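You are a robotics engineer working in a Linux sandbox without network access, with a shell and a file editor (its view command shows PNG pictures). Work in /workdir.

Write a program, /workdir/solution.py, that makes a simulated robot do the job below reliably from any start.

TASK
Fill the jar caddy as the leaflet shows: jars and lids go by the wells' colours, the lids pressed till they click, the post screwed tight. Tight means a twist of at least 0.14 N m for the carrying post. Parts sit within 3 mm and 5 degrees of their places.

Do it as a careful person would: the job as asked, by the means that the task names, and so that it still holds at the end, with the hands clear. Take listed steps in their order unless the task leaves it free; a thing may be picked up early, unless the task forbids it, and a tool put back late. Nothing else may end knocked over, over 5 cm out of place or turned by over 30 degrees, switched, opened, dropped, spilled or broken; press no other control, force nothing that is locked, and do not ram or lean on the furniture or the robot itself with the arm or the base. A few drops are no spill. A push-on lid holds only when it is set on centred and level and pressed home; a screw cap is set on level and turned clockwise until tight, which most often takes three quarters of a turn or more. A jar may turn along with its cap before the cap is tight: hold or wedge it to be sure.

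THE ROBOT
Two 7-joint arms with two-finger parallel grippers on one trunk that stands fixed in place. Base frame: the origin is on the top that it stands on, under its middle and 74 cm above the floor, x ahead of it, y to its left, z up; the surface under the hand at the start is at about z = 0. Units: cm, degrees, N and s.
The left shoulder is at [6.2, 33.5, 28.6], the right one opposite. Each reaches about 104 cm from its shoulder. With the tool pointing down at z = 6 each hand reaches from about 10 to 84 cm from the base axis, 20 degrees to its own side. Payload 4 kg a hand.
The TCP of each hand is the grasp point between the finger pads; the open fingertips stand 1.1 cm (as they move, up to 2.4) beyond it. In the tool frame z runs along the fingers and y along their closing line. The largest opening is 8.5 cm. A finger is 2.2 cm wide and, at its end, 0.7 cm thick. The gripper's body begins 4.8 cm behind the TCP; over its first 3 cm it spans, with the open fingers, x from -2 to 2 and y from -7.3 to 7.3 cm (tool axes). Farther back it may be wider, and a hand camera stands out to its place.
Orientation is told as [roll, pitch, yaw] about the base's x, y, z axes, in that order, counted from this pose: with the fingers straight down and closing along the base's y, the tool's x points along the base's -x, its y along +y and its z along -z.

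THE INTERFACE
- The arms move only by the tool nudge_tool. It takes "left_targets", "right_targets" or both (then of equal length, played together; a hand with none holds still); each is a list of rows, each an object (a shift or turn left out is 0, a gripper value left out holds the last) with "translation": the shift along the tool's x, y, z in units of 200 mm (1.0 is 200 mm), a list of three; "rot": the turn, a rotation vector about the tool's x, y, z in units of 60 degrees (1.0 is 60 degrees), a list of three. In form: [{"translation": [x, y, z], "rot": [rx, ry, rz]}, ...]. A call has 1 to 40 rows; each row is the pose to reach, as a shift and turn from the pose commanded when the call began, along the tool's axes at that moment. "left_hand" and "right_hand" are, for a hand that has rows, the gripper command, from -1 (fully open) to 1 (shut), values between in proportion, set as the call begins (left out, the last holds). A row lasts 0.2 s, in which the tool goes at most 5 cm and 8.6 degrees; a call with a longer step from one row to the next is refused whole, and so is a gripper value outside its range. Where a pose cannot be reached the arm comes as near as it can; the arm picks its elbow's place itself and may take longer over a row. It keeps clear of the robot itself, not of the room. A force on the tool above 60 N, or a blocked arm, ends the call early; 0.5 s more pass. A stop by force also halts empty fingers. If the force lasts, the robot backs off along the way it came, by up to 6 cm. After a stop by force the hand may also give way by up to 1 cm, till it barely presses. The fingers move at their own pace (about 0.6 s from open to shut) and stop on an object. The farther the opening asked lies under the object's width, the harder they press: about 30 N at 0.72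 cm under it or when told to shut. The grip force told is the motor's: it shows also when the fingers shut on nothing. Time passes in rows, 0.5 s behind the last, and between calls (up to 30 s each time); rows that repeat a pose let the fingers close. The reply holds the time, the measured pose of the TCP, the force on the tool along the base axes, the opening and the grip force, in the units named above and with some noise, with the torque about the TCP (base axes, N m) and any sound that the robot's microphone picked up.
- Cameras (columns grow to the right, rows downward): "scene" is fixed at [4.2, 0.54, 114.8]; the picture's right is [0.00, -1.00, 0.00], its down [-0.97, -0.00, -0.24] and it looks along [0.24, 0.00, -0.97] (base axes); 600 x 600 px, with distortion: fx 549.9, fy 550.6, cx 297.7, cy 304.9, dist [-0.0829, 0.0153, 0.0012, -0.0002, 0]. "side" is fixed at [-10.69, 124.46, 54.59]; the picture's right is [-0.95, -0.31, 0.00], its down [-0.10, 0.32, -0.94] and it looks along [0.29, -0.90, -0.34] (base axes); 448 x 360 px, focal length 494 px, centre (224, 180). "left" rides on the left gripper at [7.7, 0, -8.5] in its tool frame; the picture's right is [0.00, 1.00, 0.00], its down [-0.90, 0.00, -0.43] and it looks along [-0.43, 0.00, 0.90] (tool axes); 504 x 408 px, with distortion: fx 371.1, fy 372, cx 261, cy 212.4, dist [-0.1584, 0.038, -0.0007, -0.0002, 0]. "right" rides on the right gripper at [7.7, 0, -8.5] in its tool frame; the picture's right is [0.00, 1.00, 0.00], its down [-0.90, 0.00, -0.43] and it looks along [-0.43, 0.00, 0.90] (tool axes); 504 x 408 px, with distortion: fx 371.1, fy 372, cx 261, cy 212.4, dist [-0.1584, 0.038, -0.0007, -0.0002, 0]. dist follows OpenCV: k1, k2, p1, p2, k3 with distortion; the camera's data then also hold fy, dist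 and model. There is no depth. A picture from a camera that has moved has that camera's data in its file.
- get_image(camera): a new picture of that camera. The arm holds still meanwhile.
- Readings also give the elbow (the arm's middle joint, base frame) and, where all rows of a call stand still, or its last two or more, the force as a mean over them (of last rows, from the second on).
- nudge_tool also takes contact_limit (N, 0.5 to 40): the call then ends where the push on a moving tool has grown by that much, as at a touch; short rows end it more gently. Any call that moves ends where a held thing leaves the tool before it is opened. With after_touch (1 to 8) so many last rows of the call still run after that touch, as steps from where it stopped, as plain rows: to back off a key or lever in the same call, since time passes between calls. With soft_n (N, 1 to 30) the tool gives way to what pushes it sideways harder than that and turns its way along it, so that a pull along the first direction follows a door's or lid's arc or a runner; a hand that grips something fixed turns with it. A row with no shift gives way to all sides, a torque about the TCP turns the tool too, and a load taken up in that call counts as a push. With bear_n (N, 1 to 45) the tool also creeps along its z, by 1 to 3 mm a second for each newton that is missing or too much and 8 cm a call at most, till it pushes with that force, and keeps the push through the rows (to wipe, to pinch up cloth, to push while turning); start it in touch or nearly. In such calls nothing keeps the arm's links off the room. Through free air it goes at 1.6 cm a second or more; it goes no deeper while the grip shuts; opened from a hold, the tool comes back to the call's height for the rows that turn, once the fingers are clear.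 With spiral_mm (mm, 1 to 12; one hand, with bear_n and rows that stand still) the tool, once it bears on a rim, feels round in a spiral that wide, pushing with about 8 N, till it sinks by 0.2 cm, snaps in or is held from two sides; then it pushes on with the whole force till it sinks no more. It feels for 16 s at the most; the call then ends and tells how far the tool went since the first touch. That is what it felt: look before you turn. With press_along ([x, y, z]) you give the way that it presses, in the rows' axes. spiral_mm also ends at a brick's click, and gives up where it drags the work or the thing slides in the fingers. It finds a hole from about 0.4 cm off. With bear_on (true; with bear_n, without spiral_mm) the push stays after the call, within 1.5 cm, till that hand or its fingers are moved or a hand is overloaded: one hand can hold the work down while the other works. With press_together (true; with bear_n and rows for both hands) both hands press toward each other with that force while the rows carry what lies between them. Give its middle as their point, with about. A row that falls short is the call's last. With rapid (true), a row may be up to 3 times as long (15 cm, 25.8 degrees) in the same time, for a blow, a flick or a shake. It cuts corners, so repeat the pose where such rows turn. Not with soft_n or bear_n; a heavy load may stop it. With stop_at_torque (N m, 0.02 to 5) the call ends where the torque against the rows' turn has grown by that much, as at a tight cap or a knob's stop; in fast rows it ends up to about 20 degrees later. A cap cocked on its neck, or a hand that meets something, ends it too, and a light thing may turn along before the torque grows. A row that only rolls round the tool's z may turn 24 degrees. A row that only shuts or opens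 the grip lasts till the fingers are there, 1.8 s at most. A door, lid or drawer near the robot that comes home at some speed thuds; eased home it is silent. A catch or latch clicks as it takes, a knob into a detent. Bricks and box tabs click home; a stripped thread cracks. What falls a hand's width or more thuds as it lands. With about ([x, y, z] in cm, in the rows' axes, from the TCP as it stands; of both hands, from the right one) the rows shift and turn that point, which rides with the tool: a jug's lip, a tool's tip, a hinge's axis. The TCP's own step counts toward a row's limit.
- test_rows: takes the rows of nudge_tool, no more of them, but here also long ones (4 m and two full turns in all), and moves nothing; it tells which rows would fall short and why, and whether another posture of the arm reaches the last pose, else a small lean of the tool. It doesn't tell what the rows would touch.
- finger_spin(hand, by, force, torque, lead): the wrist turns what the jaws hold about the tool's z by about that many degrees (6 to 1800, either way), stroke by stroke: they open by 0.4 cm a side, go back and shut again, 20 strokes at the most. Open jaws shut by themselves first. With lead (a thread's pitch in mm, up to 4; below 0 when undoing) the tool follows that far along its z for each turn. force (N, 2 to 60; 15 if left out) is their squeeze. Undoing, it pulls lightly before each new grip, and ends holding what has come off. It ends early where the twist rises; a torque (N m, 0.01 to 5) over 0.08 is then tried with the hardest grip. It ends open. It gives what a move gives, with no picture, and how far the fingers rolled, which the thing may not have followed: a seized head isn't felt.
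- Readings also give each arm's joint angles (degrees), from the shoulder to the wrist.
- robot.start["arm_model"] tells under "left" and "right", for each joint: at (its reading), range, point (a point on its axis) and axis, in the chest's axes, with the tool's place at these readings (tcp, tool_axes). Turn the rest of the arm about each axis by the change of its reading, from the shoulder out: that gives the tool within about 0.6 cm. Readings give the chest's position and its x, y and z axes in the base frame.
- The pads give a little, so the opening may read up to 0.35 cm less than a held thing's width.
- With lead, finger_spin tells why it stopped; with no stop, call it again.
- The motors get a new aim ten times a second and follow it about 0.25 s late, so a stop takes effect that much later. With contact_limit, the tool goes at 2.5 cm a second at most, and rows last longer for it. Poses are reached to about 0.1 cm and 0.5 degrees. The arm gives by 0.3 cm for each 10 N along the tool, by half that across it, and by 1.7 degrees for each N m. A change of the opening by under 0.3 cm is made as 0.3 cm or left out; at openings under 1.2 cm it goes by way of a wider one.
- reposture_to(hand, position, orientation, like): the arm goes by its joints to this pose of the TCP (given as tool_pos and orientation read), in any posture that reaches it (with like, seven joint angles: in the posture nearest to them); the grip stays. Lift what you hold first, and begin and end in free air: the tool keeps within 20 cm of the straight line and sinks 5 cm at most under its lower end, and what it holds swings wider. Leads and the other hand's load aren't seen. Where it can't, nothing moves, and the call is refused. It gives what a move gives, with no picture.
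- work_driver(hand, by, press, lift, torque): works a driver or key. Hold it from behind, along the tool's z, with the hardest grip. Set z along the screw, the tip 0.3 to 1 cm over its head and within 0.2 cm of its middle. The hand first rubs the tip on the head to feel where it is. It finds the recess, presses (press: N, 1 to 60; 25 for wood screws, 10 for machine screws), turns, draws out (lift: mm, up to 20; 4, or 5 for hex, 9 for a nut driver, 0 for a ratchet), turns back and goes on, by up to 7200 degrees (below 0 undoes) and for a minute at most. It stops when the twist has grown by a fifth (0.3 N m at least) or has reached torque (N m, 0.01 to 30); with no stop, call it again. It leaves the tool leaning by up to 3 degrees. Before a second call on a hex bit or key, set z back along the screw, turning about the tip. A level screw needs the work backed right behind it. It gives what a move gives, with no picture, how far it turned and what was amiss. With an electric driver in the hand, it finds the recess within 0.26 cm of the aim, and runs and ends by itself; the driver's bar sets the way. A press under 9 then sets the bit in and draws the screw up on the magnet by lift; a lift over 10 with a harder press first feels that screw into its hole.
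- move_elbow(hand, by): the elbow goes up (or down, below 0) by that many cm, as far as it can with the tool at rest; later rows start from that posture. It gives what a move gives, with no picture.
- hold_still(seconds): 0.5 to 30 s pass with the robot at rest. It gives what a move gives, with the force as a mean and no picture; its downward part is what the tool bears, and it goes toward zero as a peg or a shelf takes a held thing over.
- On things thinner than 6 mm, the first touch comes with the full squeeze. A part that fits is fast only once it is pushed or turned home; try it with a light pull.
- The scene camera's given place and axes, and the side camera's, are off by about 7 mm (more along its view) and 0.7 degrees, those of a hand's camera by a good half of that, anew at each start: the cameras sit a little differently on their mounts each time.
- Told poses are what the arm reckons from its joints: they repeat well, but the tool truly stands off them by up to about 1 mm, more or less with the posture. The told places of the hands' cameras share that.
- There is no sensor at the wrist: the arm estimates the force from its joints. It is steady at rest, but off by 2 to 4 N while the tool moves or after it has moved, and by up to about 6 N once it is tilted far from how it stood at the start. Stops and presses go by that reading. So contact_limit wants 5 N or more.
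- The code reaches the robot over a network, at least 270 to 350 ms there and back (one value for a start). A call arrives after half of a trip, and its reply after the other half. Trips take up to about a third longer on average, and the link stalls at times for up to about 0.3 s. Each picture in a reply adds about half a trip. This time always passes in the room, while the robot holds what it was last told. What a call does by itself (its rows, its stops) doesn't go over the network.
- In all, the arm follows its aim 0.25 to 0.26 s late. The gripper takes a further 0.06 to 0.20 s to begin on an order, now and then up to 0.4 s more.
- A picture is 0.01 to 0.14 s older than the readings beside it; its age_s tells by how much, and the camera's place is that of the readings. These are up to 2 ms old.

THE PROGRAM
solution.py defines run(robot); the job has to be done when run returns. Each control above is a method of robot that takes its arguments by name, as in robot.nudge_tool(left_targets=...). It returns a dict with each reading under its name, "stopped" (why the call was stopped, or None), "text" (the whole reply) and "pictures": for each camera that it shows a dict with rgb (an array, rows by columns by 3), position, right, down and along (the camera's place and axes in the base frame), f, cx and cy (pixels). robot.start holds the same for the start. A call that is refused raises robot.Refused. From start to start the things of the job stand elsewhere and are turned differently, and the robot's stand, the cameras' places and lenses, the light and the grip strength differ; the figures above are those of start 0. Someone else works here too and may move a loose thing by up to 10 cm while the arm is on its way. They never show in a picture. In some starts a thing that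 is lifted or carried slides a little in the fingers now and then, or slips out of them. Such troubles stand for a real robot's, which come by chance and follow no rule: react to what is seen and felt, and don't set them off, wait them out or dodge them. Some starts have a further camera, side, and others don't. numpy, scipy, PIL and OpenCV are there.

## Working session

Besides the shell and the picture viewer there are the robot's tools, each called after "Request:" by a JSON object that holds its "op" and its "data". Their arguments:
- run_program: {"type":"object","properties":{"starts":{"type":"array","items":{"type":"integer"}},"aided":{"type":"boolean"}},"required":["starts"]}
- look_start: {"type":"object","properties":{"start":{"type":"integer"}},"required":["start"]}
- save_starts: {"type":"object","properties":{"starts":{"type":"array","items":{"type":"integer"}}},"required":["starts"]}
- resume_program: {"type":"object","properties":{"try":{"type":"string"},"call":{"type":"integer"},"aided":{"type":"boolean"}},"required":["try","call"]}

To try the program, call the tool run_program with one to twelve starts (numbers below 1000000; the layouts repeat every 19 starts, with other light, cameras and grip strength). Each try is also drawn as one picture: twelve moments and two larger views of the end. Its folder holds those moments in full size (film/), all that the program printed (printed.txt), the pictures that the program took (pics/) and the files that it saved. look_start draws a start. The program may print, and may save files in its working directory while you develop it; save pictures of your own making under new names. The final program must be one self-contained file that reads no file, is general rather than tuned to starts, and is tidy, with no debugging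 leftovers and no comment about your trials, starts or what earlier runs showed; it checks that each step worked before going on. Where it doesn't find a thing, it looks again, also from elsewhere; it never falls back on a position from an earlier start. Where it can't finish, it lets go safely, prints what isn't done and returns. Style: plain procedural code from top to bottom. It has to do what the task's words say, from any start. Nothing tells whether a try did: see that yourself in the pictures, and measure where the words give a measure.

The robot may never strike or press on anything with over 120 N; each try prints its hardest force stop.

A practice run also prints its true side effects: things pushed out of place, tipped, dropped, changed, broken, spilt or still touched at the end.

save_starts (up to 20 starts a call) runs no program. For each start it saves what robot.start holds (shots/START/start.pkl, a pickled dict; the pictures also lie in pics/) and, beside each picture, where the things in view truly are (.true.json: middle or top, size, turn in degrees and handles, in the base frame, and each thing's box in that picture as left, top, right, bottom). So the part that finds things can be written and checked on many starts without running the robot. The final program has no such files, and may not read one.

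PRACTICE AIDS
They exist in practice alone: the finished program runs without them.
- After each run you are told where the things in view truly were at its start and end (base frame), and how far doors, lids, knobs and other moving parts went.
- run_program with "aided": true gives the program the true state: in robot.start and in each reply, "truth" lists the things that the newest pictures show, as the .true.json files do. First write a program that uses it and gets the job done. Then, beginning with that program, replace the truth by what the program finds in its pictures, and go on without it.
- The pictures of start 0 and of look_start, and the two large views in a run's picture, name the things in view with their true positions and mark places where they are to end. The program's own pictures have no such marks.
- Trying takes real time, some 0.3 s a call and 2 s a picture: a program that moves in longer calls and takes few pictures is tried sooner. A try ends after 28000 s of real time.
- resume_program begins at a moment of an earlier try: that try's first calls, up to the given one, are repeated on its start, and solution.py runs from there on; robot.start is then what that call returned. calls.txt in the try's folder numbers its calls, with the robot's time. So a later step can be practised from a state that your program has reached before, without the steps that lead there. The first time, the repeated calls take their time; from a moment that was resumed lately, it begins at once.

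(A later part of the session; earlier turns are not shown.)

```bash
cd /workdir; cat src/a_base.py; cat src/c_plan.py
```

```text
"""Fills the jar caddy: the jars, then the lids, then the carrying post.

Lengths are in cm, angles in degrees and forces in N. Every part is a body of
revolution, whose pose is the middle of its foot and the direction of its axis.
"""
from functools import cache

import cv2
import numpy as np
from scipy.optimize import least_squares, linear_sum_assignment
from scipy.spatial.transform import Rotation

# The leaflet's order, for the jars and again for the lids.
COLOURS = ('red', 'yellow', 'green', 'teal', 'orange', 'blue', 'black', 'purple')
FILLINGS = dict(zip(COLOURS, ('chilli', 'lemon', 'herb', 'herb', 'cumin', 'pale', 'black', 'pale')))
# Hue, its spread, and the saturations between which a paint begins to count.
PAINTS = {
    'red': (0, 20, .24, .42), 'yellow': (53, 13, .36, .52), 'green': (106, 22, .14, .30),
    'teal': (180, 26, .14, .30), 'orange': (28, 14, .34, .47), 'blue': (225, 20, .18, .34),
    'purple': (272, 24, .13, .28), 'chilli': (2, 20, .08, .25), 'lemon': (56, 15, .12, .30),
    'herb': (72, 26, .07, .20), 'cumin': (32, 15, .10, .25), 'wood': (30, 15, .17, .30),
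    'any': (0, 1e4, .14, .28)}

# solids: cylinders (from, to, radius) along the axis, for keeping clear.
# faces: cones (from, radius, to, radius, paint, weight), for recognising.
# rims: circles (station, radius, paint, side on which the body lies, what ends there).
# sides: cones (from, radius, to, radius, paint) whose flanks show as edges.
# mark: the station of the patch of colour that catches the eye; heights: where that patch is sought.
# plain: the match that a part in plain sight reaches.
SHAPES = {
    'jar': dict(
        solids=[(0, 6, 2.1)], plain=.75, mark=3.4, heights=(2.2, 3.2, 4.2, 5.4, 6.6),
        faces=[(2.4, 2.12, 4.4, 2.12, 'own', 3), (.45, 1.88, 2.3, 1.88, 'filling', .5),
               (4.6, 1.85, 5.5, 1.6, 'filling', .5), (5.5, 1.6, 5.5, 0, 'filling', 1),
               (.45, 0, .45, 1.88, 'filling', 1)],
        rims=[(2.4, 2.12, 'own', 1, 'band'), (4.4, 2.12, 'own', -1, 'band'),
              (5.5, 1.6, 'filling', -1, 'sunk'),
              (6, 1.7, 'filling', -1, 'mouth'), (.45, 1.88, 'filling', 1, 'body')],
        sides=[(2.6, 2.12, 4.25, 2.12, 'own'), (.7, 1.88, 2.1, 1.88, 'filling')]),
    'lid': dict(
        solids=[(0, 1.6, 2.3)], plain=.9, mark=.8, heights=(1.2, 2.2, 3.2, 4.4, 6, 8),
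        faces=[(0, 2.26, 1.5, 2.26, 'own', 1), (1.6, 2.2, 1.6, 0, 'own', 1), (0, 0, 0, 2.2, 'own', 1)],
        rims=[(.05, 2.26, 'own', 1, 'body'), (1.48, 2.25, 'own', -1, 'body'), (1.6, 2.12, 'own', -1, 'bevel'),
              (0, 1.93, 'own', 1, 'hole')],
        sides=[(.2, 2.27, 1.3, 2.27, 'own')]),
    'post': dict(
        solids=[(0, 1.7, 1.1), (1.7, 8.4, .6), (8.4, 11.2, 1.7)], plain=.58, mark=10, heights=(1.7, 2.6, 5, 8, 11, 14),
        faces=[(8.4, .65, 9.2, 1.7, 'own', 1), (9.2, 1.7, 10.9, 1.7, 'own', 1), (10.9, 1.7, 11.15, 1.45, 'own', 1),
               (11.15, 1.45, 11.15, 0, 'own', 1), (0, 1.1, 1.5, 1.1, 'metal', 1.5), (2, .6, 8.3, .6, 'metal', 1.5)],
        rims=[(0, 1.1, 'metal', 1, 'body'), (1.5, 1.1, 'metal', -1, 'disc'), (8.4, .65, 'own', 1, 'body'),
              (9.2, 1.7, 'own', 1, 'body'), (10.9, 1.7, 'own', -1, 'body'), (11.15, 1.45, 'own', -1, 'body')],
        sides=[(.2, 1.1, 1.3, 1.1, 'metal'), (2.4, .6, 5.1, .6, 'metal'), (5.4, .6, 8, .6, 'metal'),
               (9.4, 1.7, 10.7, 1.7, 'own')])}

CADDY_HALF, CADDY_TOP, STUD_TOP, RING_RADIUS, WELL_RADIUS = (13.2, 7.4), 3.1, 4.5, 2.79, 2.2
WELLS = np.array([(x, y, CADDY_TOP) for y in (4.1, -4.1) for x in (9.6, 3.2, -3.2, -9.6)])
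SEATS = {'jar': 1.3, 'lid': 6.35, 'post': 3.6}   # the height of a part's foot when it has been set in
ENTRIES = {'jar': 1.8, 'lid': .95, 'post': .9}   # how far a part sinks to there from where it meets the rim
CARRY_HEIGHTS = {'jar': 8.3, 'lid': 4.3, 'post': 4.3}   # the least height at which a part is carried
LID_HEIGHT, POST_LENGTH, POST_PITCH_MM, POST_TWIST = 1.6, 11.15, 1.25, .25
MAT_HALF, MAT_TOP, MAT_PIN = (13.85, 12.95), .8, (9, -8.5)
LEAFLET_HALF, LEAFLET_LENGTH, LEAFLET_SLOPE = 21, 30.2, np.array([.5, 0, .866])
SILL_BEHIND, SILL_TOP, WALL_BEHIND = 14, 21, 20   # from the leaflet's foot

HANDS = {'left': 1, 'right': -1}
SHOULDERS = {hand: np.array([6, 33 * side, 28.58]) for hand, side in HANDS.items()}
JOINT_SIGNS = {'left': np.array([-1, 1, 1, 1, 1, 1, 1]), 'right': np.array([1, 1, -1, 1, -1, 1, -1])}
JOINT_LIMITS = np.array([175, 126, 175, 145, 175, 117, 175])
UPPER_ARM, FOREARM, WRIST_TO_TCP = 42.08, 31.44, 30.95
CAMERA_AT, CAMERA_ALONG = np.array([7.7, 0, -8.5]), np.array([-.4315, 0, .9021])
TOOL_DOWN = np.diag([-1., 1., -1.])
UP = np.array([0., 0., 1.])
SLIDING = np.eye(6)[[0, 1, 5]]   # the shifts and the turn of a thing that stays on the ground
HOVER_HEIGHT = 17
PICK_SLACKS, PUT_SLACKS = (2.2, 1.5, .9), (1.2, .7)   # by how much the fingers open wider than a part

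# Places of the left hand's camera with the hand's yaw and pitch; the right hand mirrors them.
SURVEY = [((24, 56, 38), 195, 8), ((36, 62, 40), 265, 5), ((56, 50, 42), 195, 10), ((54, 16, 42), 170, 5),
          ((24, 15, 38), 170, 6), ((33, 6, 40), 90, 0), ((44, 36, 40), 75, 3), ((36, 12, 38), 15, 0)]
WIDER_SURVEY = [((42, 0, 44), 0, -5), ((44, 40, 44), 80, -12), ((26, 8, 42), 130, 10), ((22, 66, 42), 200, 5),
                ((30, 72, 42), 290, 0), ((42, 52, 44), 100, 0)]

STATE = {}   # the robot, its last readings, the cameras' corrections
ROOM = {}    # poses (x, y, yaw) of the caddy, the mats and the leaflet; the wells' colours
PARTS = {}   # the jars, the lids and the post, by name


class Trouble(Exception):
    """A step didn't work out."""


# ---------------------------------------------------------------- geometry

def unit(v):
    return v / (np.linalg.norm(v, axis=-1, keepdims=True) + 1e-12)


def dot(a, b):
    return (a * b).sum(-1)


def angle_between(a, b):
    return np.degrees(np.arccos(np.clip(dot(a, b), -1, 1)))


def circle(count):
    angles = np.linspace(0, 2 * np.pi, count, endpoint=False)
    return np.stack([np.cos(angles), np.sin(angles), 0 * angles], -1)


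def frame_about(axis, toward=(.6, .48, .64)):
    """Three axes as columns: the third is axis, the first points to toward as well as it can."""
    toward = np.asarray(toward) + [1e-6, 2e-6, 0]
    first = unit(toward - dot(toward, axis)[..., None] * axis)
    return np.stack([first, np.cross(axis, first), axis], -1)


def from_flat(pose, local):
    """Points of a thing that stands at (x, y, yaw), in the base frame."""
    x, y, yaw = np.moveaxis(np.asarray(pose, float)[..., None], -2, 0)
    c, s = np.cos(np.radians(yaw)), np.sin(np.radians(yaw))
    a, b, z = np.atleast_2d(local).T
    return np.stack([x + c * a - s * b, y + s * a + c * b, z + 0 * x], -1)


def to_flat(pose, points):
    c, s = np.cos(np.radians(pose[2])), np.sin(np.radians(pose[2]))
    return (points - [pose[0], pose[1], 0]) @ np.array([[c, -s, 0], [s, c, 0], [0, 0, 1]])


def inside_by(pose, half, points):
    """How far points lie within a rectangle's outline; below 0 outside it."""
    return (half - abs(to_flat(pose, points)[..., :2])).min(-1)


def ground_height(points):
    """The height at which a part would rest: on the table, a mat, the caddy, in a well or on what fills the well."""
    height = np.zeros(points.shape[:-1])
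    for mat in ROOM.get('mats', []):
        height[inside_by(mat, MAT_HALF, points) > 0] = MAT_TOP
    if 'caddy' in ROOM:
        over = inside_by(ROOM['caddy'], CADDY_HALF, points) > 0
        levels = np.array([SEATS['lid'] + LID_HEIGHT * PARTS[f'{colour} lid']['placed']
                           if PARTS[f'{colour} jar']['placed'] else SEATS['jar'] for colour in ROOM['wells']])
        to_wells = np.linalg.norm(to_flat(ROOM['caddy'], points[over])[:, None, :2] - WELLS[:, :2], axis=-1)
        height[over] = np.where(to_wells.min(1) < WELL_RADIUS + .3, levels[to_wells.argmin(1)], CADDY_TOP)
    return height


def layout_middle():
    return np.mean([pose[1] for pose in ROOM['mats'] + [ROOM['caddy']]])


def rim_points(kind, foot, axis, count=12):
    """Points round both ends of each of a part's cylinders."""
    local = np.concatenate([radius * circle(count) + station * UP
                            for low, high, radius in SHAPES[kind]['solids'] for station in (low, high)])
    return foot[..., None, :] + local @ np.swapaxes(frame_about(axis), -1, -2)


def mark_of(part):
    return part['foot'] + SHAPES[part['kind']]['mark'] * part['axis']


def finger_tip(opening):
    """How far the fingertips stand beyond the TCP; they swing on an arc."""
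    return np.sqrt(5.7 ** 2 - (opening / 2 - .6) ** 2) - 3.3


def box_points(low, high, step):
    counts = [int(np.ceil((b - a) / step)) + 1 for a, b in zip(low, high)]
    grid = np.stack(np.meshgrid(*map(np.linspace, low, high, counts)), -1).reshape(-1, 3)
    return grid[np.isclose(grid, low).any(1) | np.isclose(grid, high).any(1)]


def finger_pieces(opening):
    """Pad, finger, knuckle and outer link of both fingers, as points in the tool's axes."""
    y, tip = opening / 2, finger_tip(opening)
    pieces = [box_points((-1.1, y, tip - 3.75), (1.1, y + .75, tip), .75),
              box_points((-.8, y + .7, tip - 4), (.8, y + 1.25, tip - .6), .9),
              np.concatenate([box_points((-1.5, y + .5, z), (1.5, y + 1.3 + 1.8 * k, z + .01), 1)
                              for k, z in ((0, tip - 3.4), (.5, tip - 4.1), (1, tip - 4.8))]),
              np.concatenate([box_points((-1.9, 0, z), (1.9, y + 3.1 + k * (3.9 - y) * .85, z + .01), 1.3)
                              for k, z in ((0, min(tip - 5.8, -4.8)), (.5, -6), (1, -7.5), (1, -9))])]
    return pieces + [piece * [1, -1, 1] for piece in pieces]


# ---------------------------------------------------------------- arms and free space

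def tool_pose(hand):
    readings = STATE['readings']
    turn = Rotation.from_euler('xyz', readings[f'{hand}_orientation'], degrees=True)
    return np.array(readings[f'{hand}_tool_pos'], float), turn.as_matrix() @ TOOL_DOWN


def joints_of(hand):
    return np.array(STATE['readings'][f'{hand}_joint angles']) * JOINT_SIGNS[hand]


def opening_of(hand):
    return STATE['readings'][f'{hand}_grip_width']


def holds(hand):
    return bool(STATE['held']) and STATE['held']['hand'] == hand


def holding():
    return STATE['held']['hand'], STATE['held']['part'], STATE['held']['grip']


def tool_axes(yaw, pitch=0):
    return Rotation.from_euler('xyz', (0, pitch, yaw), degrees=True).as_matrix() @ TOOL_DOWN


def joints_for(hand, position, axes):
    """The joint angles that reach a pose with the elbow up, or None."""
    wrist = position - WRIST_TO_TCP * axes[:, 2] - SHOULDERS[hand]
    reach = np.linalg.norm(wrist)
    bend = np.arccos(np.clip((reach ** 2 - UPPER_ARM ** 2 - FOREARM ** 2) / (2 * UPPER_ARM * FOREARM), -1, 1))
    swing = np.arctan2(wrist[1], wrist[0])
    lift = np.arccos(wrist[2] / reach) - np.arctan2(FOREARM * np.sin(bend), UPPER_ARM + FOREARM * np.cos(bend))
    rest = Rotation.from_euler('ZY', (swing, lift + bend)).as_matrix().T @ (axes * [-1, -1, 1])
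    sign = 1 if rest[0, 2] > -abs(rest[1, 2]) else -1
    joints = np.degrees([swing, lift, 0, bend, np.arctan2(sign * rest[1, 2], sign * rest[0, 2]),
                         sign * np.arccos(np.clip(rest[2, 2], -1, 1)), np.arctan2(sign * rest[2, 1], -sign * rest[2, 0])])
    return joints if joints[3] > 20 and (abs(joints) < JOINT_LIMITS - 4).all() else None


def arm_chain(hand, joints):
    """Elbows, wrists, TCPs and tool axes for rows of joint angles."""
    joints = np.atleast_2d(joints)
    upper = Rotation.from_euler('ZYZ', joints[:, :3], degrees=True)
    lower = upper * Rotation.from_euler('y', joints[:, 3:4], degrees=True)
    tool = lower * Rotation.from_euler('ZYZ', joints[:, 4:], degrees=True)
    elbows = SHOULDERS[hand] + UPPER_ARM * upper.as_matrix()[..., 2]
    wrists = elbows + FOREARM * lower.as_matrix()[..., 2]
    return elbows, wrists, wrists + WRIST_TO_TCP * tool.as_matrix()[..., 2], tool.as_matrix() * [-1, -1, 1]


@cache
def hand_points(opening):
    """Points that enclose the hand, its camera and the wrist, in the tool's axes."""
    body = [radius * circle(12) + [0, 0, z] for z, radius in
            ((-10, 4.2), (-12, 4.4), (-14.5, 5.2), (-18, 5.4), (-22, 5.6), (-26, 6), (-31, 6.5), (-36, 5))]
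    fittings = [box_points((-5.8, -1.9, -12), (-3, 1.9, -8), 2), box_points((6.4, -1.8, -11.7), (10, 1.8, -8.1), 1.8),
                box_points((3.5, -4.9, -16.6), (8.2, 4.9, -13.3), 2.5)]
    return np.concatenate(finger_pieces(opening) + body + fittings)


def rod_distance(points, start, end, radius):
    start, way = np.array(start, float), np.subtract(end, start)
    shares = np.clip((points - start) @ way / (way @ way), 0, 1)
    return np.linalg.norm(points - start - shares[:, None] * way, axis=1) - radius


def room_distance(points, skip=None):
    """How far points are from all that stands on the table. Heights over flat tops count more, being known well."""
    x, z = points[:, 0], points[:, 2]
    rods = [((0, 0, 0), (0, 0, 120), 5), ((4.5, 0, 0), (4.5, 0, 9), 6.5)]
    rods += [(shoulder * [1, 1, 0], shoulder, 5.5) for shoulder in SHOULDERS.values()]
    distances = [3 * z]
    if 'leaflet' in ROOM:
        behind, across, _ = to_flat(ROOM['leaflet'], points).T
        distances += [np.max([z * LEAFLET_SLOPE[0] - behind * LEAFLET_SLOPE[2], abs(across) - LEAFLET_HALF,
                              z - LEAFLET_LENGTH * LEAFLET_SLOPE[2]], axis=0) - 1.2,
                      np.maximum(ROOM['leaflet'][0] + SILL_BEHIND - x, z - SILL_TOP), ROOM['leaflet'][0] + WALL_BEHIND - x,
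                      np.maximum(-inside_by(ROOM['caddy'], CADDY_HALF, points), 2 * (z - CADDY_TOP))]
        distances += [np.maximum(-inside_by(mat, MAT_HALF, points) - .2, 3 * (z - MAT_TOP)) for mat in ROOM['mats']]
        rods.append((*from_flat(ROOM['caddy'], [(0, 0, 0), (0, 0, STUD_TOP - .4)]), .4))
        rods += [(*from_flat(mat, [(*MAT_PIN, 0), (*MAT_PIN, 1.8)]), .9) for mat in ROOM['mats'] if mat[1] < ROOM['caddy'][1]]
    distances += [rod_distance(points, *rod) for rod in rods]
    low, high = points.min(0) - 14, points.max(0) + 14
    for part in PARTS.values():
        skipped = skip and part['colour'] == skip['colour'] and (part is skip or part['placed'])
        if not skipped and part['foot'] is not None and (low < part['foot']).all() and (part['foot'] < high).all():
            distances.append(solid_distance(part, points))
    return np.min(distances, axis=0)


def arm_clearance(hand, joints, points):
    """How far an arm at these joint angles keeps from the room, and it and its hand's points from the other arm."""
    other = other_hand(hand)
    elbows, wrists = arm_chain(hand, joints)[:2]
    shares = np.linspace(0, 1, 6)[:, None, None]
    links = np.vstack([*(elbows + shares * (wrists - elbows)), *(elbows + .6 * shares * (SHOULDERS[hand] - elbows))])
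    corners = [SHOULDERS[other]] + [a[0] for a in arm_chain(other, joints_of(other))[:3]]
    return min(room_distance(links).min() - 6,
               *(rod_distance(these, start, end, 7 + radius).min()
                 for these, radius in ((links, 6), (points[::5], 0)) for start, end in zip(corners, corners[1:])))


def other_hand(hand):
    return 'left' if hand == 'right' else 'right'


def load_points():
    """Points round the held part, in the tool's axes."""
    _, part, grip = holding()
    return rim_points(part['kind'], grip['foot'], grip['axis'], 8)


def path_clearance(hand, postures):
    """The least clearance of the arm, the hand and its load as the joints go straight from posture to posture."""
    joints = np.vstack([np.linspace(a, b, 2 + int(abs(b - a)[:6].max() / 3 + abs(b - a)[6] / 12))
                        for a, b in zip(postures, postures[1:])])
    local = hand_points(round(opening_of(hand), 1))[::3]
    part = STATE['held']['part'] if holds(hand) else None
    if part:
        local = np.vstack([local, load_points()])
    positions, axes = arm_chain(hand, joints)[2:]
    points = (positions[:, None] + local @ np.swapaxes(axes, 1, 2)).reshape(-1, 3)
    return min(room_distance(points, part).min(), arm_clearance(hand, joints, points))


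# ---------------------------------------------------------------- planning how to move a part

def grips_of(kind):
    """Ways to hold a part: its foot and axis in the tool's axes, with the axis leaning from the hand's by lean."""
    if kind == 'jar':
        table = [(lean, 3.6 + .3 * (lean > 0), 0, 1, 4.2) for lean in (0, 12, 22, 35, 50, 62, 90, 130)]
    elif kind == 'lid':
        tip = finger_tip(4.5)
        table = [(0, .45, 0, tip, 4.5), (90, .8, 0, 1.4, 4.5)]
        table += [(lean, .55, .18 / np.sin(np.radians(lean)) - 1.1, tip, 4.5) for lean in (12, 22, 34, 46, 58)]
        table += [(180 - lean, LID_HEIGHT - station, -x, z, width) for lean, station, x, z, width in table[-2:]]
    else:
        table = [(0, 10.05, 0, .65, 3.4), (-45, 4.7, 0, 1.9, 1.2), (-55, 5.3, 0, 1.9, 1.2), (90, 6, 0, 1.8, 1.2),
                 (90, 3.6, 0, 1.9, 1.2), (90, 10.05, 0, 1.4, 3.4)]
    table += [(-lean, station, -x, z, width) for lean, station, x, z, width in table if lean > 0]
    grips = []
    for lean, station, x, z, width in table:
        axis = np.array([np.sin(np.radians(lean)), 0, -np.cos(np.radians(lean))])
        grips.append(dict(lean=lean, foot=np.array([x, 0, z]) - station * axis, axis=axis, width=width))
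    return grips


def holding_pose(grip, foot, axis, closing):
    """The tool's pose at which a part in this grip has this foot and axis, with the fingers closing along closing."""
    axes = frame_about(axis, closing) @ frame_about(grip['axis'], (0, 1, 0)).T
    return foot - axes @ grip['foot'], axes


def drawn_back(position, axes):
    """The place, back along the fingers, from which the hand looks at a part and goes for it."""
    return position - axes[:, 2] * max(9, (HOVER_HEIGHT - position[2]) / max(-axes[2, 2], .75))


def raised(position):
    return position + UP * max(7, HOVER_HEIGHT - position[2])


def grip_clearance(part, grip, position, axes, opening):
    """The least clearance as the open hand comes along its fingers and the shut one goes straight up."""
    shares = np.array([0, .07, .16, .3, .5, .75, 1])[:, None, None]
    coming = hand_points(opening) @ axes.T + position + shares * (drawn_back(position, axes) - position)
    going = hand_points(grip['width']) @ axes.T + position + shares[::2] * (raised(position) - position)
    return room_distance(np.vstack([*coming, *going]), part).min()


def best_stance(part, hand, grip, foot, axis, slacks, margin):
    """The best turn of the hand round a part at this pose, and the fingers' opening; None if there is no room."""
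    stances = []
    round_it = frame_about(axis, np.cross(UP, axis) + .01 * from_flat((0, 0, ROOM['caddy'][2]), (1, 0, 0))[0])
    for closing in circle(24) @ round_it.T:
        position, axes = holding_pose(grip, foot, axis, closing)
        tilt = angle_between(axes[:, 2], -UP)
        if tilt > 66 or any(hand == name and np.linalg.norm(position - place) < 2.5 and np.trace(axes.T @ turn) > 2.7
                            for name, place, turn in STATE['shunned']):
            continue
        joints = [joints_for(hand, place, axes) for place in (position, drawn_back(position, axes), raised(position))]
        if any(angles is None for angles in joints) or np.ptp(joints, axis=0)[4:].max() > 50:
            continue
        strain = np.maximum(abs(np.array(joints)) - JOINT_LIMITS + 14, 0).max() / 15 + max(70 - joints[0][3], 0) / 40
        strain += max(-HANDS[hand] * position[1] - 8, 0) / 25
        cost = (tilt / 50) ** 2 + strain + abs(joints[0][6] - joints_of(hand)[6]) / 500 + 3 * axes[2, 1] ** 2
        stances.append(dict(cost=cost, position=position, axes=axes, joints=joints))
    best = None
    for stance in sorted(stances, key=lambda stance: stance['cost']):
        if best and stance['cost'] >= best['cost']:
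            break
        points = hand_points(grip['width']) @ stance['axes'].T + stance['position']
        if arm_clearance(hand, stance['joints'], points) < 1:
            continue
        for slack in slacks:
            opening = round(grip['width'] + slack, 1)
            room = grip_clearance(part, grip, stance['position'], stance['axes'], opening)
            cost = stance['cost'] + 3 * max(1.05 - room, 0) + (slacks[0] - slack)
            if room > margin and (not best or cost < best['cost']):
                best = dict(stance, cost=cost, opening=opening, room=room)
            if room > 1.05 or room < -1:
                break
    return best


def seat_of(part):
    """Where a part's foot belongs in the caddy."""
    place = (0, 0) if part['kind'] == 'post' else WELLS[ROOM['wells'].index(part['colour']), :2]
    return from_flat(ROOM['caddy'], (*place, SEATS[part['kind']]))[0]


def lying_axes(kind):
    """Directions in which a part may lie; the post's knob is thicker than its foot."""
    return list(unit(circle(8) + .063 * (kind == 'post') * UP))


def free_places(part, axes):
    """Poses with one of the axes in which a part can rest on level ground, away from other things, the best first."""
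    spots = np.meshgrid(np.arange(16, 52, 1.5), layout_middle() + np.arange(-51, 52, 1.5), 0)
    spots = np.stack(spots, -1).reshape(-1, 3)
    spots[:, 2] = ground_height(spots)
    length = SHAPES[part['kind']]['solids'][-1][1]
    from_shoulders = np.min([np.linalg.norm((spots - shoulder)[:, :2], axis=1) for shoulder in SHOULDERS.values()], 0)
    merit = np.minimum(room_distance(spots + 3 * UP, part), 5 + length / 2) - .3 * np.maximum(29 - from_shoulders, 0)
    merit -= .03 * np.linalg.norm(spots[:, :2] - ROOM['caddy'][:2], axis=1) + .02 * np.linalg.norm(spots - part['foot'], axis=1)
    for mat in ROOM['mats']:
        merit[abs(inside_by(mat, MAT_HALF, spots)) < max(3.5, length / 2 + .5)] -= 20
    merit[spots[:, 2] > MAT_TOP] -= 20
    places = []
    for _ in range(5):
        spot = spots[merit.argmax()]
        merit[np.linalg.norm(spots - spot, axis=1) < 7] -= 3
        for axis in axes:
            foot = spot - length / 2 * axis
            places.append((foot + UP * (spot[2] - rim_points(part['kind'], foot, axis)[:, 2].min()), axis))
    return places


def plan_move(part, margin, to_caddy=True):
    """The next move of a part: to its seat if that can be, else to stand it up in the open, else to lay it anew."""
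    kind, grips = part['kind'], grips_of(part['kind'])
    upright = [grip for grip in grips if abs(grip['lean']) < 70]
    direct = [grip for grip in upright if abs(grip['lean']) < (40 if kind == 'jar' else 25)]
    stages = []
    if to_caddy:
        stages.append((direct, [(seat_of(part), UP)], None))
    stages.append((upright, free_places(part, [UP]), grips[:1]))
    if part['axis'][2] < .7:
        stages.append((grips, free_places(part, lying_axes(kind)), upright))
    for stage_grips, places, next_grips in stages:
        picks = [(hand, grip, best_stance(part, hand, grip, part['foot'], part['axis'], PICK_SLACKS, margin))
                 for hand in HANDS for grip in stage_grips]
        plans = []
        for hand, grip, pick in sorted((pick for pick in picks if pick[2]), key=lambda pick: pick[2]['cost'])[:4]:
            for foot, axis in places:
                put = best_stance(part, hand, grip, foot, axis, PUT_SLACKS, margin)
                if put and (not next_grips or any(best_stance(part, name, then, foot, axis, PICK_SLACKS, .8)
                                                  for name in HANDS for then in next_grips)):
                    plans.append(dict(hand=hand, grip=grip, pick=pick, put=put, foot=foot, axis=axis, final=not next_grips))
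                    break
        if plans:
            return min(plans, key=lambda plan: plan['pick']['cost'] + plan['put']['cost'])
    return None
```

```bash
cd /workdir; cat src/d_move.py; cat src/z_dev.py src/z_drop.py
```

```text
# ---------------------------------------------------------------- moving

def command(control, **arguments):
    """Calls one of the robot's controls, and keeps track of the readings, the sounds and what is held."""
    robot = STATE['robot']
    try:
        reply = getattr(robot, control)(**arguments)
    except robot.Refused as refusal:
        raise Trouble(f'{control} was refused: {refusal}')
    STATE['readings'].update(reply)
    STATE['heard'] += str(reply.get('heard', ''))
    held = STATE['held']
    if held:
        position, axes = tool_pose(held['hand'])
        held['part'].update(foot=position + axes @ held['grip']['foot'], axis=axes @ held['grip']['axis'])
        if opening_of(held['hand']) < held['grip']['width'] - .85:
            STATE['held'] = None
            lose(held['part'])
            raise Trouble(f"the {held['part']['name']} slipped out")
    return reply


def lose(part):
    part.update(last=mark_of(part), foot=None, axis=None, placed=False, fast=False)


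def take_picture(hand):
    return prepare_picture(command('get_image', camera=hand)['pictures'][hand], hand, opening_of(hand))


def rows_through(hand, places, axes=None):
    """Rows that take the tool through the places, turning it to axes on the way to the first."""
    start, start_axes = tool_pose(hand)
    turn = np.zeros(3) if axes is None else Rotation.from_matrix(start_axes.T @ axes).as_rotvec(degrees=True)
    rows, last = [], start
    for place in places:
        count = 1 + int(max(np.linalg.norm(place - last) / 3, 0 if rows else np.linalg.norm(turn) / 6))
        shares = np.arange(1, count + 1) / count
        rows += [{'translation': ((last + share * (place - last) - start) @ start_axes / 20).tolist(),
                  'rot': (turn * (1 if rows else share) / 60).tolist()} for share in shares]
        last = place
    return rows


def move(hand, places, axes=None, **options):
    return command('nudge_tool', **{f'{hand}_targets': rows_through(hand, places, axes)}, **options)


def set_fingers(hand, opening):
    command('nudge_tool', **{f'{hand}_targets': [{}] * 4, f'{hand}_hand': max(1 - 2 * opening / 8.5, -1)})


def feel_down(hand, position, axes, slow_from, limit):
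    """Lowers the tool till it touches, slowly near position. Gives how far above position it ends, and if it touched."""
    heights = np.arange(slow_from, -.6, -.12)
    touched = move(hand, position + heights[:, None] * UP, axes, contact_limit=limit)['stopped']
    return tool_pose(hand)[0][2] - position[2], bool(touched)


def travel(hand, position, axes, enough=2.5):
    """Takes a hand to a pose through free air, higher up if the direct way is too tight."""
    start, start_axes = tool_pose(hand)
    routes = []
    for shift in ((0, 0, 0), (0, 0, 6), (-5, 0, 10), (0, 0, 16), (-10, 0, 16), (6, 0, 12)):
        poses = [(start + shift, start_axes), (position + shift, axes)] * any(shift) + [(position, axes)]
        route = [(place, turn, joints_for(hand, place, turn)) for place, turn in poses]
        if route[-1][2] is None:
            raise Trouble('a pose is out of reach')
        route = [stop for stop in route if stop[2] is not None]
        routes.append((path_clearance(hand, [joints_of(hand)] + [stop[2] for stop in route]) - .1 * len(route), route))
        if routes[-1][0] > enough:
            break
    room, route = max(routes, key=lambda route: route[0])
    if room < min(0, path_clearance(hand, [joints_of(hand)] * 2) - .8):
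        raise Trouble('there is no free way')
    STATE['parked'].discard(hand)
    for place, turn, joints in route:
        angles = Rotation.from_matrix(turn @ TOOL_DOWN).as_euler('xyz', degrees=True)
        reply = command('reposture_to', hand=hand, position=place.tolist(), orientation=angles.tolist(),
                        like=(joints * JOINT_SIGNS[hand]).tolist())
        if np.linalg.norm(tool_pose(hand)[0] - place) > 1.5:
            raise Trouble(f"the {hand} arm was stopped: {reply['stopped']}")


def carry(position, axes):
    """Lifts the held part no higher than the way needs, and takes it over the pose at which it is to be put."""
    hand, part, _ = holding()
    poses = [tool_pose(hand), (position + 3.5 * UP, axes)]
    for height in np.arange(CARRY_HEIGHTS[part['kind']], 16, 1.5):
        ends = [(place + UP * max(height - place[2] - (load_points() @ turn[2]).min(), 0), turn) for place, turn in poses]
        joints = [joints_for(hand, *end) for end in ends]
        if all(angles is not None for angles in joints) and path_clearance(hand, joints) > 1.5:
            break
    move(hand, [ends[0][0]])
    travel(hand, *ends[1], enough=1)


def park(hand):
    if hand not in STATE['parked']:
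        travel(hand, np.array([30., 55 * HANDS[hand], 32]), tool_axes(170 * HANDS[hand]))
        STATE['parked'].add(hand)


def take_turn(hand):
    park(other_hand(hand))


# ---------------------------------------------------------------- looking round

def view_from(hand, eye, axes):
    """A picture from a place of the camera; none if the hand can't get there."""
    if not holds(hand) and opening_of(hand) < 8:
        set_fingers(hand, 8.5)
    held = STATE['held']
    try:
        travel(hand, eye - axes @ CAMERA_AT, axes)
    except Trouble:
        if STATE['held'] is not held:
            raise
        return []
    return [take_picture(hand)]


def look_round(point, distance, count):
    """Pictures of a point from several sides, taken with the nearer hand as far as it reaches."""
    pictures, yaws = [], []
    for hand in sorted(HANDS, key=lambda hand: abs(np.linalg.norm(SHOULDERS[hand] - point) - 45) + 99 * holds(hand)):
        way = point - SHOULDERS[hand]
        for turn in (70, 290, 180, 120, 240, 30, 330):
            yaw = np.degrees(np.arctan2(way[1], way[0])) + HANDS[hand] * turn
            axes = tool_axes(yaw, 3)
            eye = point - distance * axes @ CAMERA_ALONG + 3 * axes[:, 0]
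            joints = joints_for(hand, eye - axes @ CAMERA_AT, axes)
            fresh = all(abs((yaw - used + 180) % 360 - 180) > 35 for used in yaws)
            if len(pictures) < count and fresh and joints is not None:
                take_turn(hand)
                if path_clearance(hand, [joints] * 2) > 3:
                    pictures += view_from(hand, eye, axes)
                    yaws.append(yaw)
    return pictures


def sweep(hand, places):
    take_turn(hand)
    side = HANDS[hand]
    return [picture for (x, y, z), yaw, pitch in places
            for picture in view_from(hand, np.array([x, side * y, z], float), tool_axes(side * yaw, pitch))]


def calibration_views(hand):
    """Close pictures of the caddy from four sides, each with the caddy in another part of the field."""
    take_turn(hand)
    middle = np.array([*ROOM['caddy'][:2], CADDY_TOP - .8])
    way, pictures = middle - SHOULDERS[hand], []
    for turn, pitch, distance, aside in ((65, 12, 25, 5), (150, -5, 24, -5), (210, 15, 27, 5), (295, -5, 23, -4)):
        axes = tool_axes(np.degrees(np.arctan2(way[1], way[0])) + HANDS[hand] * turn, pitch)
        pictures += view_from(hand, middle + axes @ ([-3, aside, 0] - distance * CAMERA_ALONG), axes)
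    return pictures


def survey():
    """Looks over the whole table, finds all that is on it and learns how the hands' cameras sit."""
    for hand in sorted(HANDS, key=lambda hand: -HANDS[hand] * tool_pose(hand)[0][1]):
        park(hand)
    pictures = []
    for hand in HANDS:
        pictures += sweep(hand, SURVEY)
        STATE['white'][hand] = find_white([picture for picture in pictures if picture['hand'] == hand])
    central = [picture for picture in pictures if abs(picture['eye'][1]) < 20]
    for hand in HANDS:
        if not find_caddy(central):
            central += sweep(hand, WIDER_SURVEY)
    if 'caddy' not in ROOM:
        raise Trouble("the caddy wasn't found")
    find_furniture(pictures)
    close = calibration_views('right') + calibration_views('left')
    if fit_caddy(close + central[::2], (.8, .6, .4, .25, .15, .15), calibrate=True) < .55:
        refind_caddy()
        close = calibration_views('right') + calibration_views('left')
        fit_caddy(close, (.8, .6, .4, .25, .15, .15), calibrate=True)
    find_furniture(pictures)
    find_parts(pictures, .45)


def refind_caddy():
    """Seeks the caddy round where it was."""
    for distance in (32, 42):
        pictures = look_round(np.array([*ROOM['caddy'][:2], CADDY_TOP]), distance, 3)
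        if pictures and (follow_caddy(pictures) or find_caddy(pictures) and follow_caddy(pictures, (.8, .6, .4))):
            return
    raise Trouble("the caddy wasn't found again")


def follow_caddy(pictures, reaches=(.45,)):
    """Measures the caddy's pose anew, and with it that of the parts in it. Tells whether it was where expected."""
    before = ROOM['caddy']
    seat_placed_parts()
    found = fit_caddy(pictures, (*reaches, .3, .15, .15)) > .5
    if not found:
        ROOM['caddy'] = before
    seat_placed_parts()
    return found


def seat_placed_parts():
    for part in PARTS.values():
        if part['placed']:
            part['foot'] = seat_of(part)


def check_parts(pictures, sought=None):
    """Checks that the loose parts in view are where they were, and measures the sought one closely."""
    for part in sorted(PARTS.values(), key=lambda part: part is not sought):
        if part['foot'] is None or part['placed'] or STATE['held'] and STATE['held']['part'] is part:
            continue
        if part is not sought:
            showing = [picture for picture in pictures if share_in_view(part, picture) > .85]
            colour, outline = part_scores(part, views_of(part, showing, mark_of(part)), part['foot'][None], part['axis'][None])
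            if not showing or colour[0] > .3 and outline[0] > .15:
                continue
        sure, foot, axis = track_part(part, pictures)
        if sure > .45:
            part.update(foot=foot, axis=axis)
        elif part is sought or sure < .25:
            lose(part)


def search_missing(wanted):
    """Seeks the parts whose place isn't known: round where they were, then all over the table, then farther out."""
    for part in PARTS.values():
        while part['foot'] is None and part['searches'] < (3 if part is wanted else 2):
            if part['searches'] == 0 and part['last'] is not None:
                pictures = look_round(part['last'] * [1, 1, 0], 38, 3)
                follow_caddy(pictures)
                check_parts(pictures)
            else:
                places = SURVEY if part['searches'] < 2 and part['last'] is not None else SURVEY + WIDER_SURVEY
                pictures = sweep('left', places) + sweep('right', places)
                check_parts(pictures)
            part['searches'] += 1
            find_parts(pictures, .55 if part['searches'] == 1 else .42)




# ================= development logging
import pickle, time, copy, traceback
np.set_printoptions(precision=2, suppress=True, linewidth=200)
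DEV = dict(log=open('log.txt', 'w'), pics=[], truth={}, calls=0)
JAR = dict(zip(COLOURS, ['chilli', 'lemon zest', 'pistachio', 'caper', 'cumin', 'salt', 'pepper', 'garlic']))
def log(*a):
    print(f"{DEV['calls']} {STATE['readings'].get('time_s')}", *a, file=DEV['log'], flush=True)
def terr(part, foot, axis):
    t = DEV['truth'].get(JAR[part['colour']] + ' jar' if part['kind'] == 'jar' else part['name'])
    if not t or foot is None: return ''
    return f"err {foot + axis * SHAPES[part['kind']]['solids'][0][1] / 2 - t['centre']} tilt {angle_between(axis, UP):.0f}/{t['tilt']}"
def wrap(name, after, before=None):
    f = globals()[name]
    def g(*a, **k):
        b = before(*a, **k) if before else None
        r = f(*a, **k); after(r, b, *a, **k); return r
    globals()[name] = g
_command = command
def command(control, **k):
    DEV['calls'] += 1
    try: r = _command(control, **k)
    except Trouble as e:
        log('!!', control, e, STATE['readings'].get('stopped')); raise
    if control == 'get_image':
        DEV['truth'] = {t['name']: t for t in r.get('truth') or []}; h = k['camera']
        DEV['pics'].append(dict(call=DEV['calls'], hand=h, raw={a: b for a, b in r['pictures'][h].items() if a != 'rgb'}, opening=opening_of(h), pose=tool_pose(h), truth=DEV['truth'],
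            PARTS=copy.deepcopy(PARTS), ROOM=copy.deepcopy(ROOM), mount=copy.deepcopy(STATE['mount']), white=dict(STATE['white']), held=copy.deepcopy(STATE['held'])))
    elif r.get('heard') or (r.get('stopped') and 'contact_limit' not in k) or control == 'finger_spin' or 'bear_n' in k:
        h = k.get('hand') or ('left' if 'left_targets' in k else 'right')
        log('  ', control, {a: b for a, b in k.items() if 'targets' not in a and a not in ('like', 'orientation', 'position')}, r.get('heard'), r.get('stopped'), r.get(h + '_tool_pos'), r.get(h + '_contact_force'), r.get(h + '_ft_torque') if control == 'finger_spin' else '', r.get('fingers rolled', ''))
    return r
_print = print
def print(*a, **k):
    if 'file' not in k: log('PRINT', *a)
    _print(*a, **k)
wrap('plan_or_make_room', lambda r, b, p: log('PLAN', r[0]['name'], r[1]['hand'], r[1]['grip']['lean'], 'final' if r[1]['final'] else f"to {r[1]['foot']} {r[1]['axis']}", 'from', r[0]['foot'], r[0]['axis'], f"room {r[1]['pick']['room']:.1f}/{r[1]['pick']['opening']} {r[1]['put']['room']:.1f}"))
wrap('track_part', lambda r, b, p, pics: log('  track', p['name'], f'{r[0]:.2f}', None if r[1] is None else r[1] - p['foot'], terr(p, r[1], r[2])))
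wrap('measure_grip', lambda r, b, pic: log('  held', f"z {tool_pose(pic['hand'])[0][2]:.1f}", STATE['held']['grip']['foot'] - b['foot'], f"{angle_between(STATE['held']['grip']['axis'], b['axis']):.1f}", 'w', opening_of(pic['hand']), terr(STATE['held']['part'], STATE['held']['part']['foot'], STATE['held']['part']['axis'])), lambda pic: dict(STATE['held']['grip']))
wrap('fit_caddy', lambda r, b, *a, **k: log('  caddy', f'{r:.2f}', ROOM['caddy'] - b, *([ROOM['caddy'], STATE['mount']] if k else [])), lambda *a, **k: ROOM['caddy'].copy())
wrap('feel_down', lambda r, b, h, *a: log('  feel', f'{r[0]:.2f}', r[1], STATE['readings'][h + '_contact_force']))
wrap('lose', lambda r, b, p: log('  LOST', p['name'], p['last']))
wrap('find_parts', lambda r, b, *a: log('  find', [(n, None if PARTS[n]['foot'] is None else PARTS[n]['foot']) for n in b if len(b) < 6 or PARTS[n]['foot'] is None]), lambda *a: [n for n, p in PARTS.items() if p['foot'] is None])
wrap('inspect_caddy', lambda r, b, parts: log('  inspected'))
_carry = carry
def carry(position, axes):
    log('  carry from', tool_pose(STATE['held']['hand'])[0]); _carry(position, axes)
_run = run
def run(robot):
    try: _run(robot)
    except Exception:
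        log(traceback.format_exc()); raise
    finally:
        log('END cpu', round(time.process_time())); pickle.dump(DEV['pics'], open('pics.pkl', 'wb'))



# ---- test harness: lets parts fall on the way
DROP = dict(rng=None, done={}, rate=dict(jar=.25, lid=.35, post=.3))
_travel = travel
def travel(hand, position, axes, enough=2.5):
    if DROP['rng'] is None: DROP['rng'] = np.random.default_rng(int(abs(ROOM.get('caddy', [0])[0] * 1000 + sum(STATE['robot'].start['left_tool_pos']) * 100)))
    rng = DROP['rng']
    if holds(hand) and enough == 1:
        part = STATE['held']['part']; n = DROP['done'].get(part['name'], 0)
        if n < 1 and rng.random() < DROP['rate'][part['kind']]:
            DROP['done'][part['name']] = n + 1
            j0, j1 = joints_of(hand), joints_for(hand, position, axes)
            if j1 is not None:
                p, a = (v[0] for v in arm_chain(hand, j0 + rng.uniform(0, .6) * (j1 - j0))[2:])
                p2 = p + UP * rng.uniform(1, 4); a2 = a @ Rotation.from_euler('y', rng.choice([-1, 1]) * rng.uniform(0, 45), degrees=True).as_matrix()
                j = joints_for(hand, p2, a2)
                if j is not None and path_clearance(hand, [j0, j]) > 1: p, a = p2, a2
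                _travel(hand, p, a, 1); log('DROP', part['name'], part['foot'], part['axis'])
                set_fingers(hand, 8); set_fingers(hand, 0)
    return _travel(hand, position, axes, enough)
```

```bash
cd /workdir; cat src/e_task.py
```

```text
# ---------------------------------------------------------------- the steps

def shun(hand, position, axes):
    STATE['shunned'].append((hand, position, axes))


def pick_up(part, plan):
    """Looks at a part and takes it. Tells whether it did, which it doesn't if the look calls for a new plan."""
    hand, grip, pick = plan['hand'], plan['grip'], plan['pick']
    take_turn(hand)
    try:
        set_fingers(hand, pick['opening'])
        travel(hand, drawn_back(pick['position'], pick['axes']), pick['axes'])
    except Trouble:
        shun(hand, pick['position'], pick['axes'])
        raise
    check_parts([take_picture(hand)], part)
    if any(other['foot'] is None and other['searches'] == 0 for other in PARTS.values()) or part['foot'] is None:
        return False
    position, axes = holding_pose(grip, part['foot'], part['axis'], pick['axes'][:, 1])
    if (np.linalg.norm(position - pick['position']) > 1.5 or angle_between(axes[:, 2], pick['axes'][:, 2]) > 15
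            or grip_clearance(part, grip, position, axes, pick['opening']) < min(pick['room'] - .15, .3)):
        return False
    way = [drawn_back(position, axes), position - 6.5 * axes[:, 2], position]
    if 'fall short' in command('test_rows', **{f'{hand}_targets': rows_through(hand, way, axes)})['text']:
        shun(hand, position, axes)
        raise Trouble(f"the {part['name']} can't be reached that way")
    move(hand, way[:2], axes)
    move(hand, way[2:], axes, contact_limit=7)
    if np.linalg.norm(tool_pose(hand)[0] - position) > .35:
        shun(hand, position, axes)
        raise Trouble(f"the fingers met something on the way to the {part['name']}")
    set_fingers(hand, 0)
    if abs(opening_of(hand) - grip['width']) > .45:
        set_fingers(hand, pick['opening'])
        raise Trouble(f"the fingers didn't get hold of the {part['name']}")
    STATE['held'] = dict(hand=hand, part=part, grip=dict(grip))
    part['searches'] = 0
    return True


def measure_grip(picture):
    """Measures how the held part sits between the fingers; it may have slid down or turned."""
    hand, part, grip = holding()
    position, axes = tool_pose(hand)
    views, closing = views_of(part, [picture], mark_of(part)), axes[:, 1]
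    across, down, _ = frame_about(closing, np.cross(closing, UP)).T
    freedom = np.array([[*.04 * across, 0, 0, 0], [*.25 * down, 0, 0, 0], [*.1 * closing, 0, 0, 0], [0, 0, 0, *.1 * closing]])

    def poses(rows):
        turned = Rotation.from_rotvec(rows[:, 2:] * closing).apply(part['axis'])
        return mark_of(part) + rows[:, :2] @ [across, down] - SHAPES[part['kind']]['mark'] * turned, turned

    guesses = np.random.default_rng(0).normal(size=(600, 3)) * [.2, .7, .25]
    slid = climb(lambda rows: match_score(part, views, *poses(rows)) - .15 * rows[:, 0] ** 2, guesses,
                 np.array([.1, .3, .1]), count=120)[0]
    starts = np.array([(0, 0, 0), slid, (0, slid[1], .18), (0, slid[1], -.18)])
    matches = [judge_pose(part, views, foot, axis, freedom, resting=False) for foot, axis in zip(*poses(starts))]
    sure, foot, axis = max(matches, key=lambda match: match[0] + .07 * (match is matches[0]))
    if sure > (.4 if foot is matches[0][1] else .55):
        grip.update(foot=(foot - position) @ axes * [1, 0, 1], axis=axis @ axes)
        part.update(foot=position + axes @ grip['foot'], axis=axis)


def check_colour(picture):
    """Makes sure, seen from close by, that the held part isn't another one of its kind."""
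    part = STATE['held']['part']
    views = views_of(part, [picture], mark_of(part))
    likeness = {other['name']: part_scores(other, views, part['foot'][None], part['axis'][None])[0, 0]
                for other in PARTS.values() if other['kind'] == part['kind'] and not other['placed']}
    best = PARTS[max(likeness, key=likeness.get)]
    if likeness[best['name']] > max(.35, 2 * likeness[part['name']]):
        for key in ('foot', 'axis', 'last'):
            best[key], part[key] = part[key], best[key]
        STATE['held']['part'] = best
        raise Trouble(f"that was the {best['name']}, not the {part['name']}")


def let_go(opening):
    hand = STATE['held']['hand']
    STATE['held'] = None
    set_fingers(hand, opening)


def draw_back(hand):
    move(hand, [drawn_back(*tool_pose(hand))])


def carry_over(plan):
    """Carries the held part over its place and looks at both. Gives the tool's pose that puts it there."""
    hand, part, grip = holding()
    refound = False
    for _ in range(4):
        put = plan['put']
        try:
            carry(put['position'], put['axes'])
        except Trouble:
            if STATE['held']:
                shun(hand, put['position'], put['axes'])
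            raise
        picture = take_picture(hand)
        measure_grip(picture)
        if plan['final']:
            check_colour(picture)
            if not follow_caddy([picture]) and not refound:
                refind_caddy()
                take_turn(hand)
                refound = True
            plan['foot'] = seat_of(part)
        position, axes = holding_pose(grip, plan['foot'], plan['axis'], put['axes'][:, 1])
        here, turn = tool_pose(hand)
        if np.linalg.norm((position - here)[:2]) < 2.5 and np.trace(axes.T @ turn) > 2.97:
            return position, axes
        plan['put'] = best_stance(part, hand, grip, plan['foot'], plan['axis'], PUT_SLACKS, .1)
        if not plan['put']:
            break
    raise Trouble(f"the {part['name']} can't be put there as it is held")


def lower_to(hand, position, axes, height):
    """Brings the tool over a pose at the height that it has, and then down to this height above the pose."""
    move(hand, [np.r_[position[:2], tool_pose(hand)[0][2]], position + height * UP], axes)


def set_down(plan):
    """Sets the held part down in the open."""
    hand, part, _ = holding()
    position, axes = carry_over(plan)
    lower_to(hand, position, axes, 3)
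    if not feel_down(hand, position, axes, 1.2, 6)[1]:
        feel_down(hand, position - UP, axes, .3, 6)
    let_go(plan['put']['opening'] + .5)
    part.update(foot=np.r_[part['foot'][:2], plan['foot'][2]], axis=plan['axis'])
    draw_back(hand)


def set_in(plan):
    """Sets the held part into its well, on its jar or on the stud, and feels that it has gone in."""
    hand, part, _ = holding()
    entry = ENTRIES[part['kind']]
    for _ in range(3):
        position, axes = carry_over(plan)
        lower_to(hand, position, axes, entry + 1.5)
        above, touched = feel_down(hand, position, axes, entry + .4, 8)
        if .55 * entry < above < entry + .6:
            command('nudge_tool', **{f'{hand}_targets': [{}] * 3}, bear_n=10, spiral_mm=4)
            above = tool_pose(hand)[0][2] - position[2]
        if touched and above <= .55 * entry:
            return
        move(hand, [tool_pose(hand)[0] + 3 * UP])
    raise Trouble(f"the {part['name']} didn't go in")


def press_lid(lid, hand):
    """Presses a lid that lies on its jar with the shut fingertips till it clicks."""
    position, axes = tool_pose(hand)
    axes = frame_about(-UP, axes[:, 0])
    top = seat_of(lid) + (LID_HEIGHT + finger_tip(0)) * UP
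    move(hand, [position + 3 * UP, top + 1.2 * UP], axes)
    set_fingers(hand, 0)
    for depth in (0, .25, .45):
        if 'snap' not in STATE['heard']:
            feel_down(hand, top, axes, .5, 8)
            command('nudge_tool', **{f'{hand}_targets': [{}] * 8}, bear_n=45)
        if 'snap' not in STATE['heard'] and depth:
            move(hand, [tool_pose(hand)[0] - depth * UP] * 4)
        move(hand, [top + 1.2 * UP])
    move(hand, [raised(top)])
    lid['fast'] = 'snap' in STATE['heard']
    if not lid['fast']:
        lid['placed'] = False
        raise Trouble(f"the {lid['name']} didn't click")


def screw_post(post, hand):
    """Turns the post, held on the stud by its knob, till it is tight, and feels that it has gone all the way down."""
    held, start = STATE['held'], tool_pose(hand)[0]
    tight = any('torque asked' in str(command('finger_spin', hand=hand, by=1800, force=20, torque=POST_TWIST,
                                              lead=POST_PITCH_MM)['stopped']) for _ in range(3))
    let_go(6)
    axes = tool_pose(hand)[1]
    top = np.r_[start[:2], CADDY_TOP + POST_LENGTH + finger_tip(0)]
    move(hand, [top + 1.8 * UP])
    set_fingers(hand, 0)
    above, touched = feel_down(hand, top, axes, .9, 6)
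    move(hand, [top + 1.8 * UP])
    if tight and touched and above < .35:
        post.update(foot=seat_of(post), axis=UP, placed=True, fast=True)
        return draw_back(hand)
    set_fingers(hand, 6)
    move(hand, [start], contact_limit=7)
    command('finger_spin', hand=hand, by=-1800, force=20, torque=2 * POST_TWIST, lead=-POST_PITCH_MM)
    set_fingers(hand, 0)
    STATE['held'] = held
    raise Trouble("the post didn't screw down")


def plan_or_make_room(part):
    """Gives the next move: of the part itself, or of a neighbour that is in the way."""
    for margin in (.45, .2):
        plan = plan_move(part, margin)
        if plan:
            return part, plan
    loose = [other for other in PARTS.values() if other is not part and other['foot'] is not None and not other['placed']]
    for other in sorted(loose, key=lambda other: solid_distance(part, mark_of(other)))[:3]:
        plan = solid_distance(part, mark_of(other)) < 7 and plan_move(other, .2, to_caddy=False)
        if plan:
            return other, plan
    plan = plan_move(part, -.35)
    if not plan:
        lose(part)
        raise Trouble(f"there is no way to take the {part['name']}")
    return part, plan


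def advance(part):
    """Takes one step toward having a part in its place and fast."""
    search_missing(part)
    if part['foot'] is None:
        part['searches'] = 0
        raise Trouble(f"the {part['name']} wasn't found")
    mover, plan = plan_or_make_room(part)
    if not pick_up(mover, plan):
        return
    if not plan['final']:
        return set_down(plan)
    STATE['heard'] = ''
    set_in(plan)
    if part['kind'] == 'post':
        return screw_post(part, plan['hand'])
    let_go(plan['put']['opening'])
    part.update(foot=seat_of(part), axis=UP, placed=True)
    if part['kind'] == 'lid':
        return press_lid(part, plan['hand'])
    draw_back(plan['hand'])
    part['fast'] = True


def put_aside():
    """Sets down what is held, standing if it can be, at the nearest free place that the hand reaches."""
    hand, part, grip = holding()
    for axes in ([UP], lying_axes(part['kind']), [-UP]):
        for foot, axis in free_places(part, axes):
            put = best_stance(part, hand, grip, foot, axis, PUT_SLACKS, 0)
            if put:
                return set_down(dict(put=put, foot=foot, axis=axis, final=False))
    move(hand, [tool_pose(hand)[0] * [1, 1, 0] + 2 * UP], contact_limit=6)
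    let_go(grip['width'] + 1.5)
    lose(part)


def recover():
    """Brings the hands back into free air, empty, after a step that failed."""
    for _ in range(3):
        try:
            if STATE['held']:
                put_aside()
            for hand in HANDS:
                if tool_pose(hand)[0][2] < HOVER_HEIGHT - 1:
                    draw_back(hand)
            return
        except Trouble as trouble:
            print(trouble)


def finish(part):
    """Works on a part till it is fast in its place, or till too much has gone wrong."""
    troubles = 0
    STATE['shunned'] = []
    for _ in range(30):
        if part['fast'] or troubles > 7:
            return
        try:
            advance(part)
        except Trouble as trouble:
            print(trouble)
            troubles += 1 + 3 * ('found' in str(trouble))
            recover()


def inspect_caddy(parts):
    """Looks whether the parts that were put in are in their places, and gives up the belief in those that aren't."""
    pictures = look_round(np.array([*ROOM['caddy'][:2], CADDY_TOP + 3]), 34, 3)
    if not follow_caddy(pictures):
        return refind_caddy()
    for part in parts:
        if part['fast']:
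            foot = part['foot'] - (part['kind'] == 'post') * (SEATS['post'] - CADDY_TOP) * UP
            views = views_of(part, pictures, mark_of(part))
            if len(views) > 1 and part_scores(part, views, foot[None], UP[None])[0, 0] < .15:
                print(f"the {part['name']} isn't in its place")
                lose(part)


def fill_with(kind):
    """Puts in all parts of one kind, in the leaflet's order, and checks them."""
    parts = [part for part in PARTS.values() if part['kind'] == kind
             and (kind != 'lid' or PARTS[f"{part['colour']} jar"]['fast'])]
    for _ in range(2):
        for part in parts:
            finish(part)
        inspect_caddy(parts)
        if all(part['fast'] for part in parts):
            return


def run(robot):
    STATE.update(robot=robot, readings=dict(robot.start), heard='', held=None, parked=set(), shunned=[],
                 mount={hand: np.zeros(6) for hand in HANDS}, white={})
    ROOM.clear()
    list_parts()
    try:
        survey()
        for kind in SHAPES:
            fill_with(kind)
        for hand in HANDS:
            park(hand)
    except Trouble as trouble:
        print(trouble)
        recover()
    undone = [name for name, part in PARTS.items() if not part['fast']]
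    print('Not done: ' + ', '.join(undone) if undone else 'The caddy is filled.')
```

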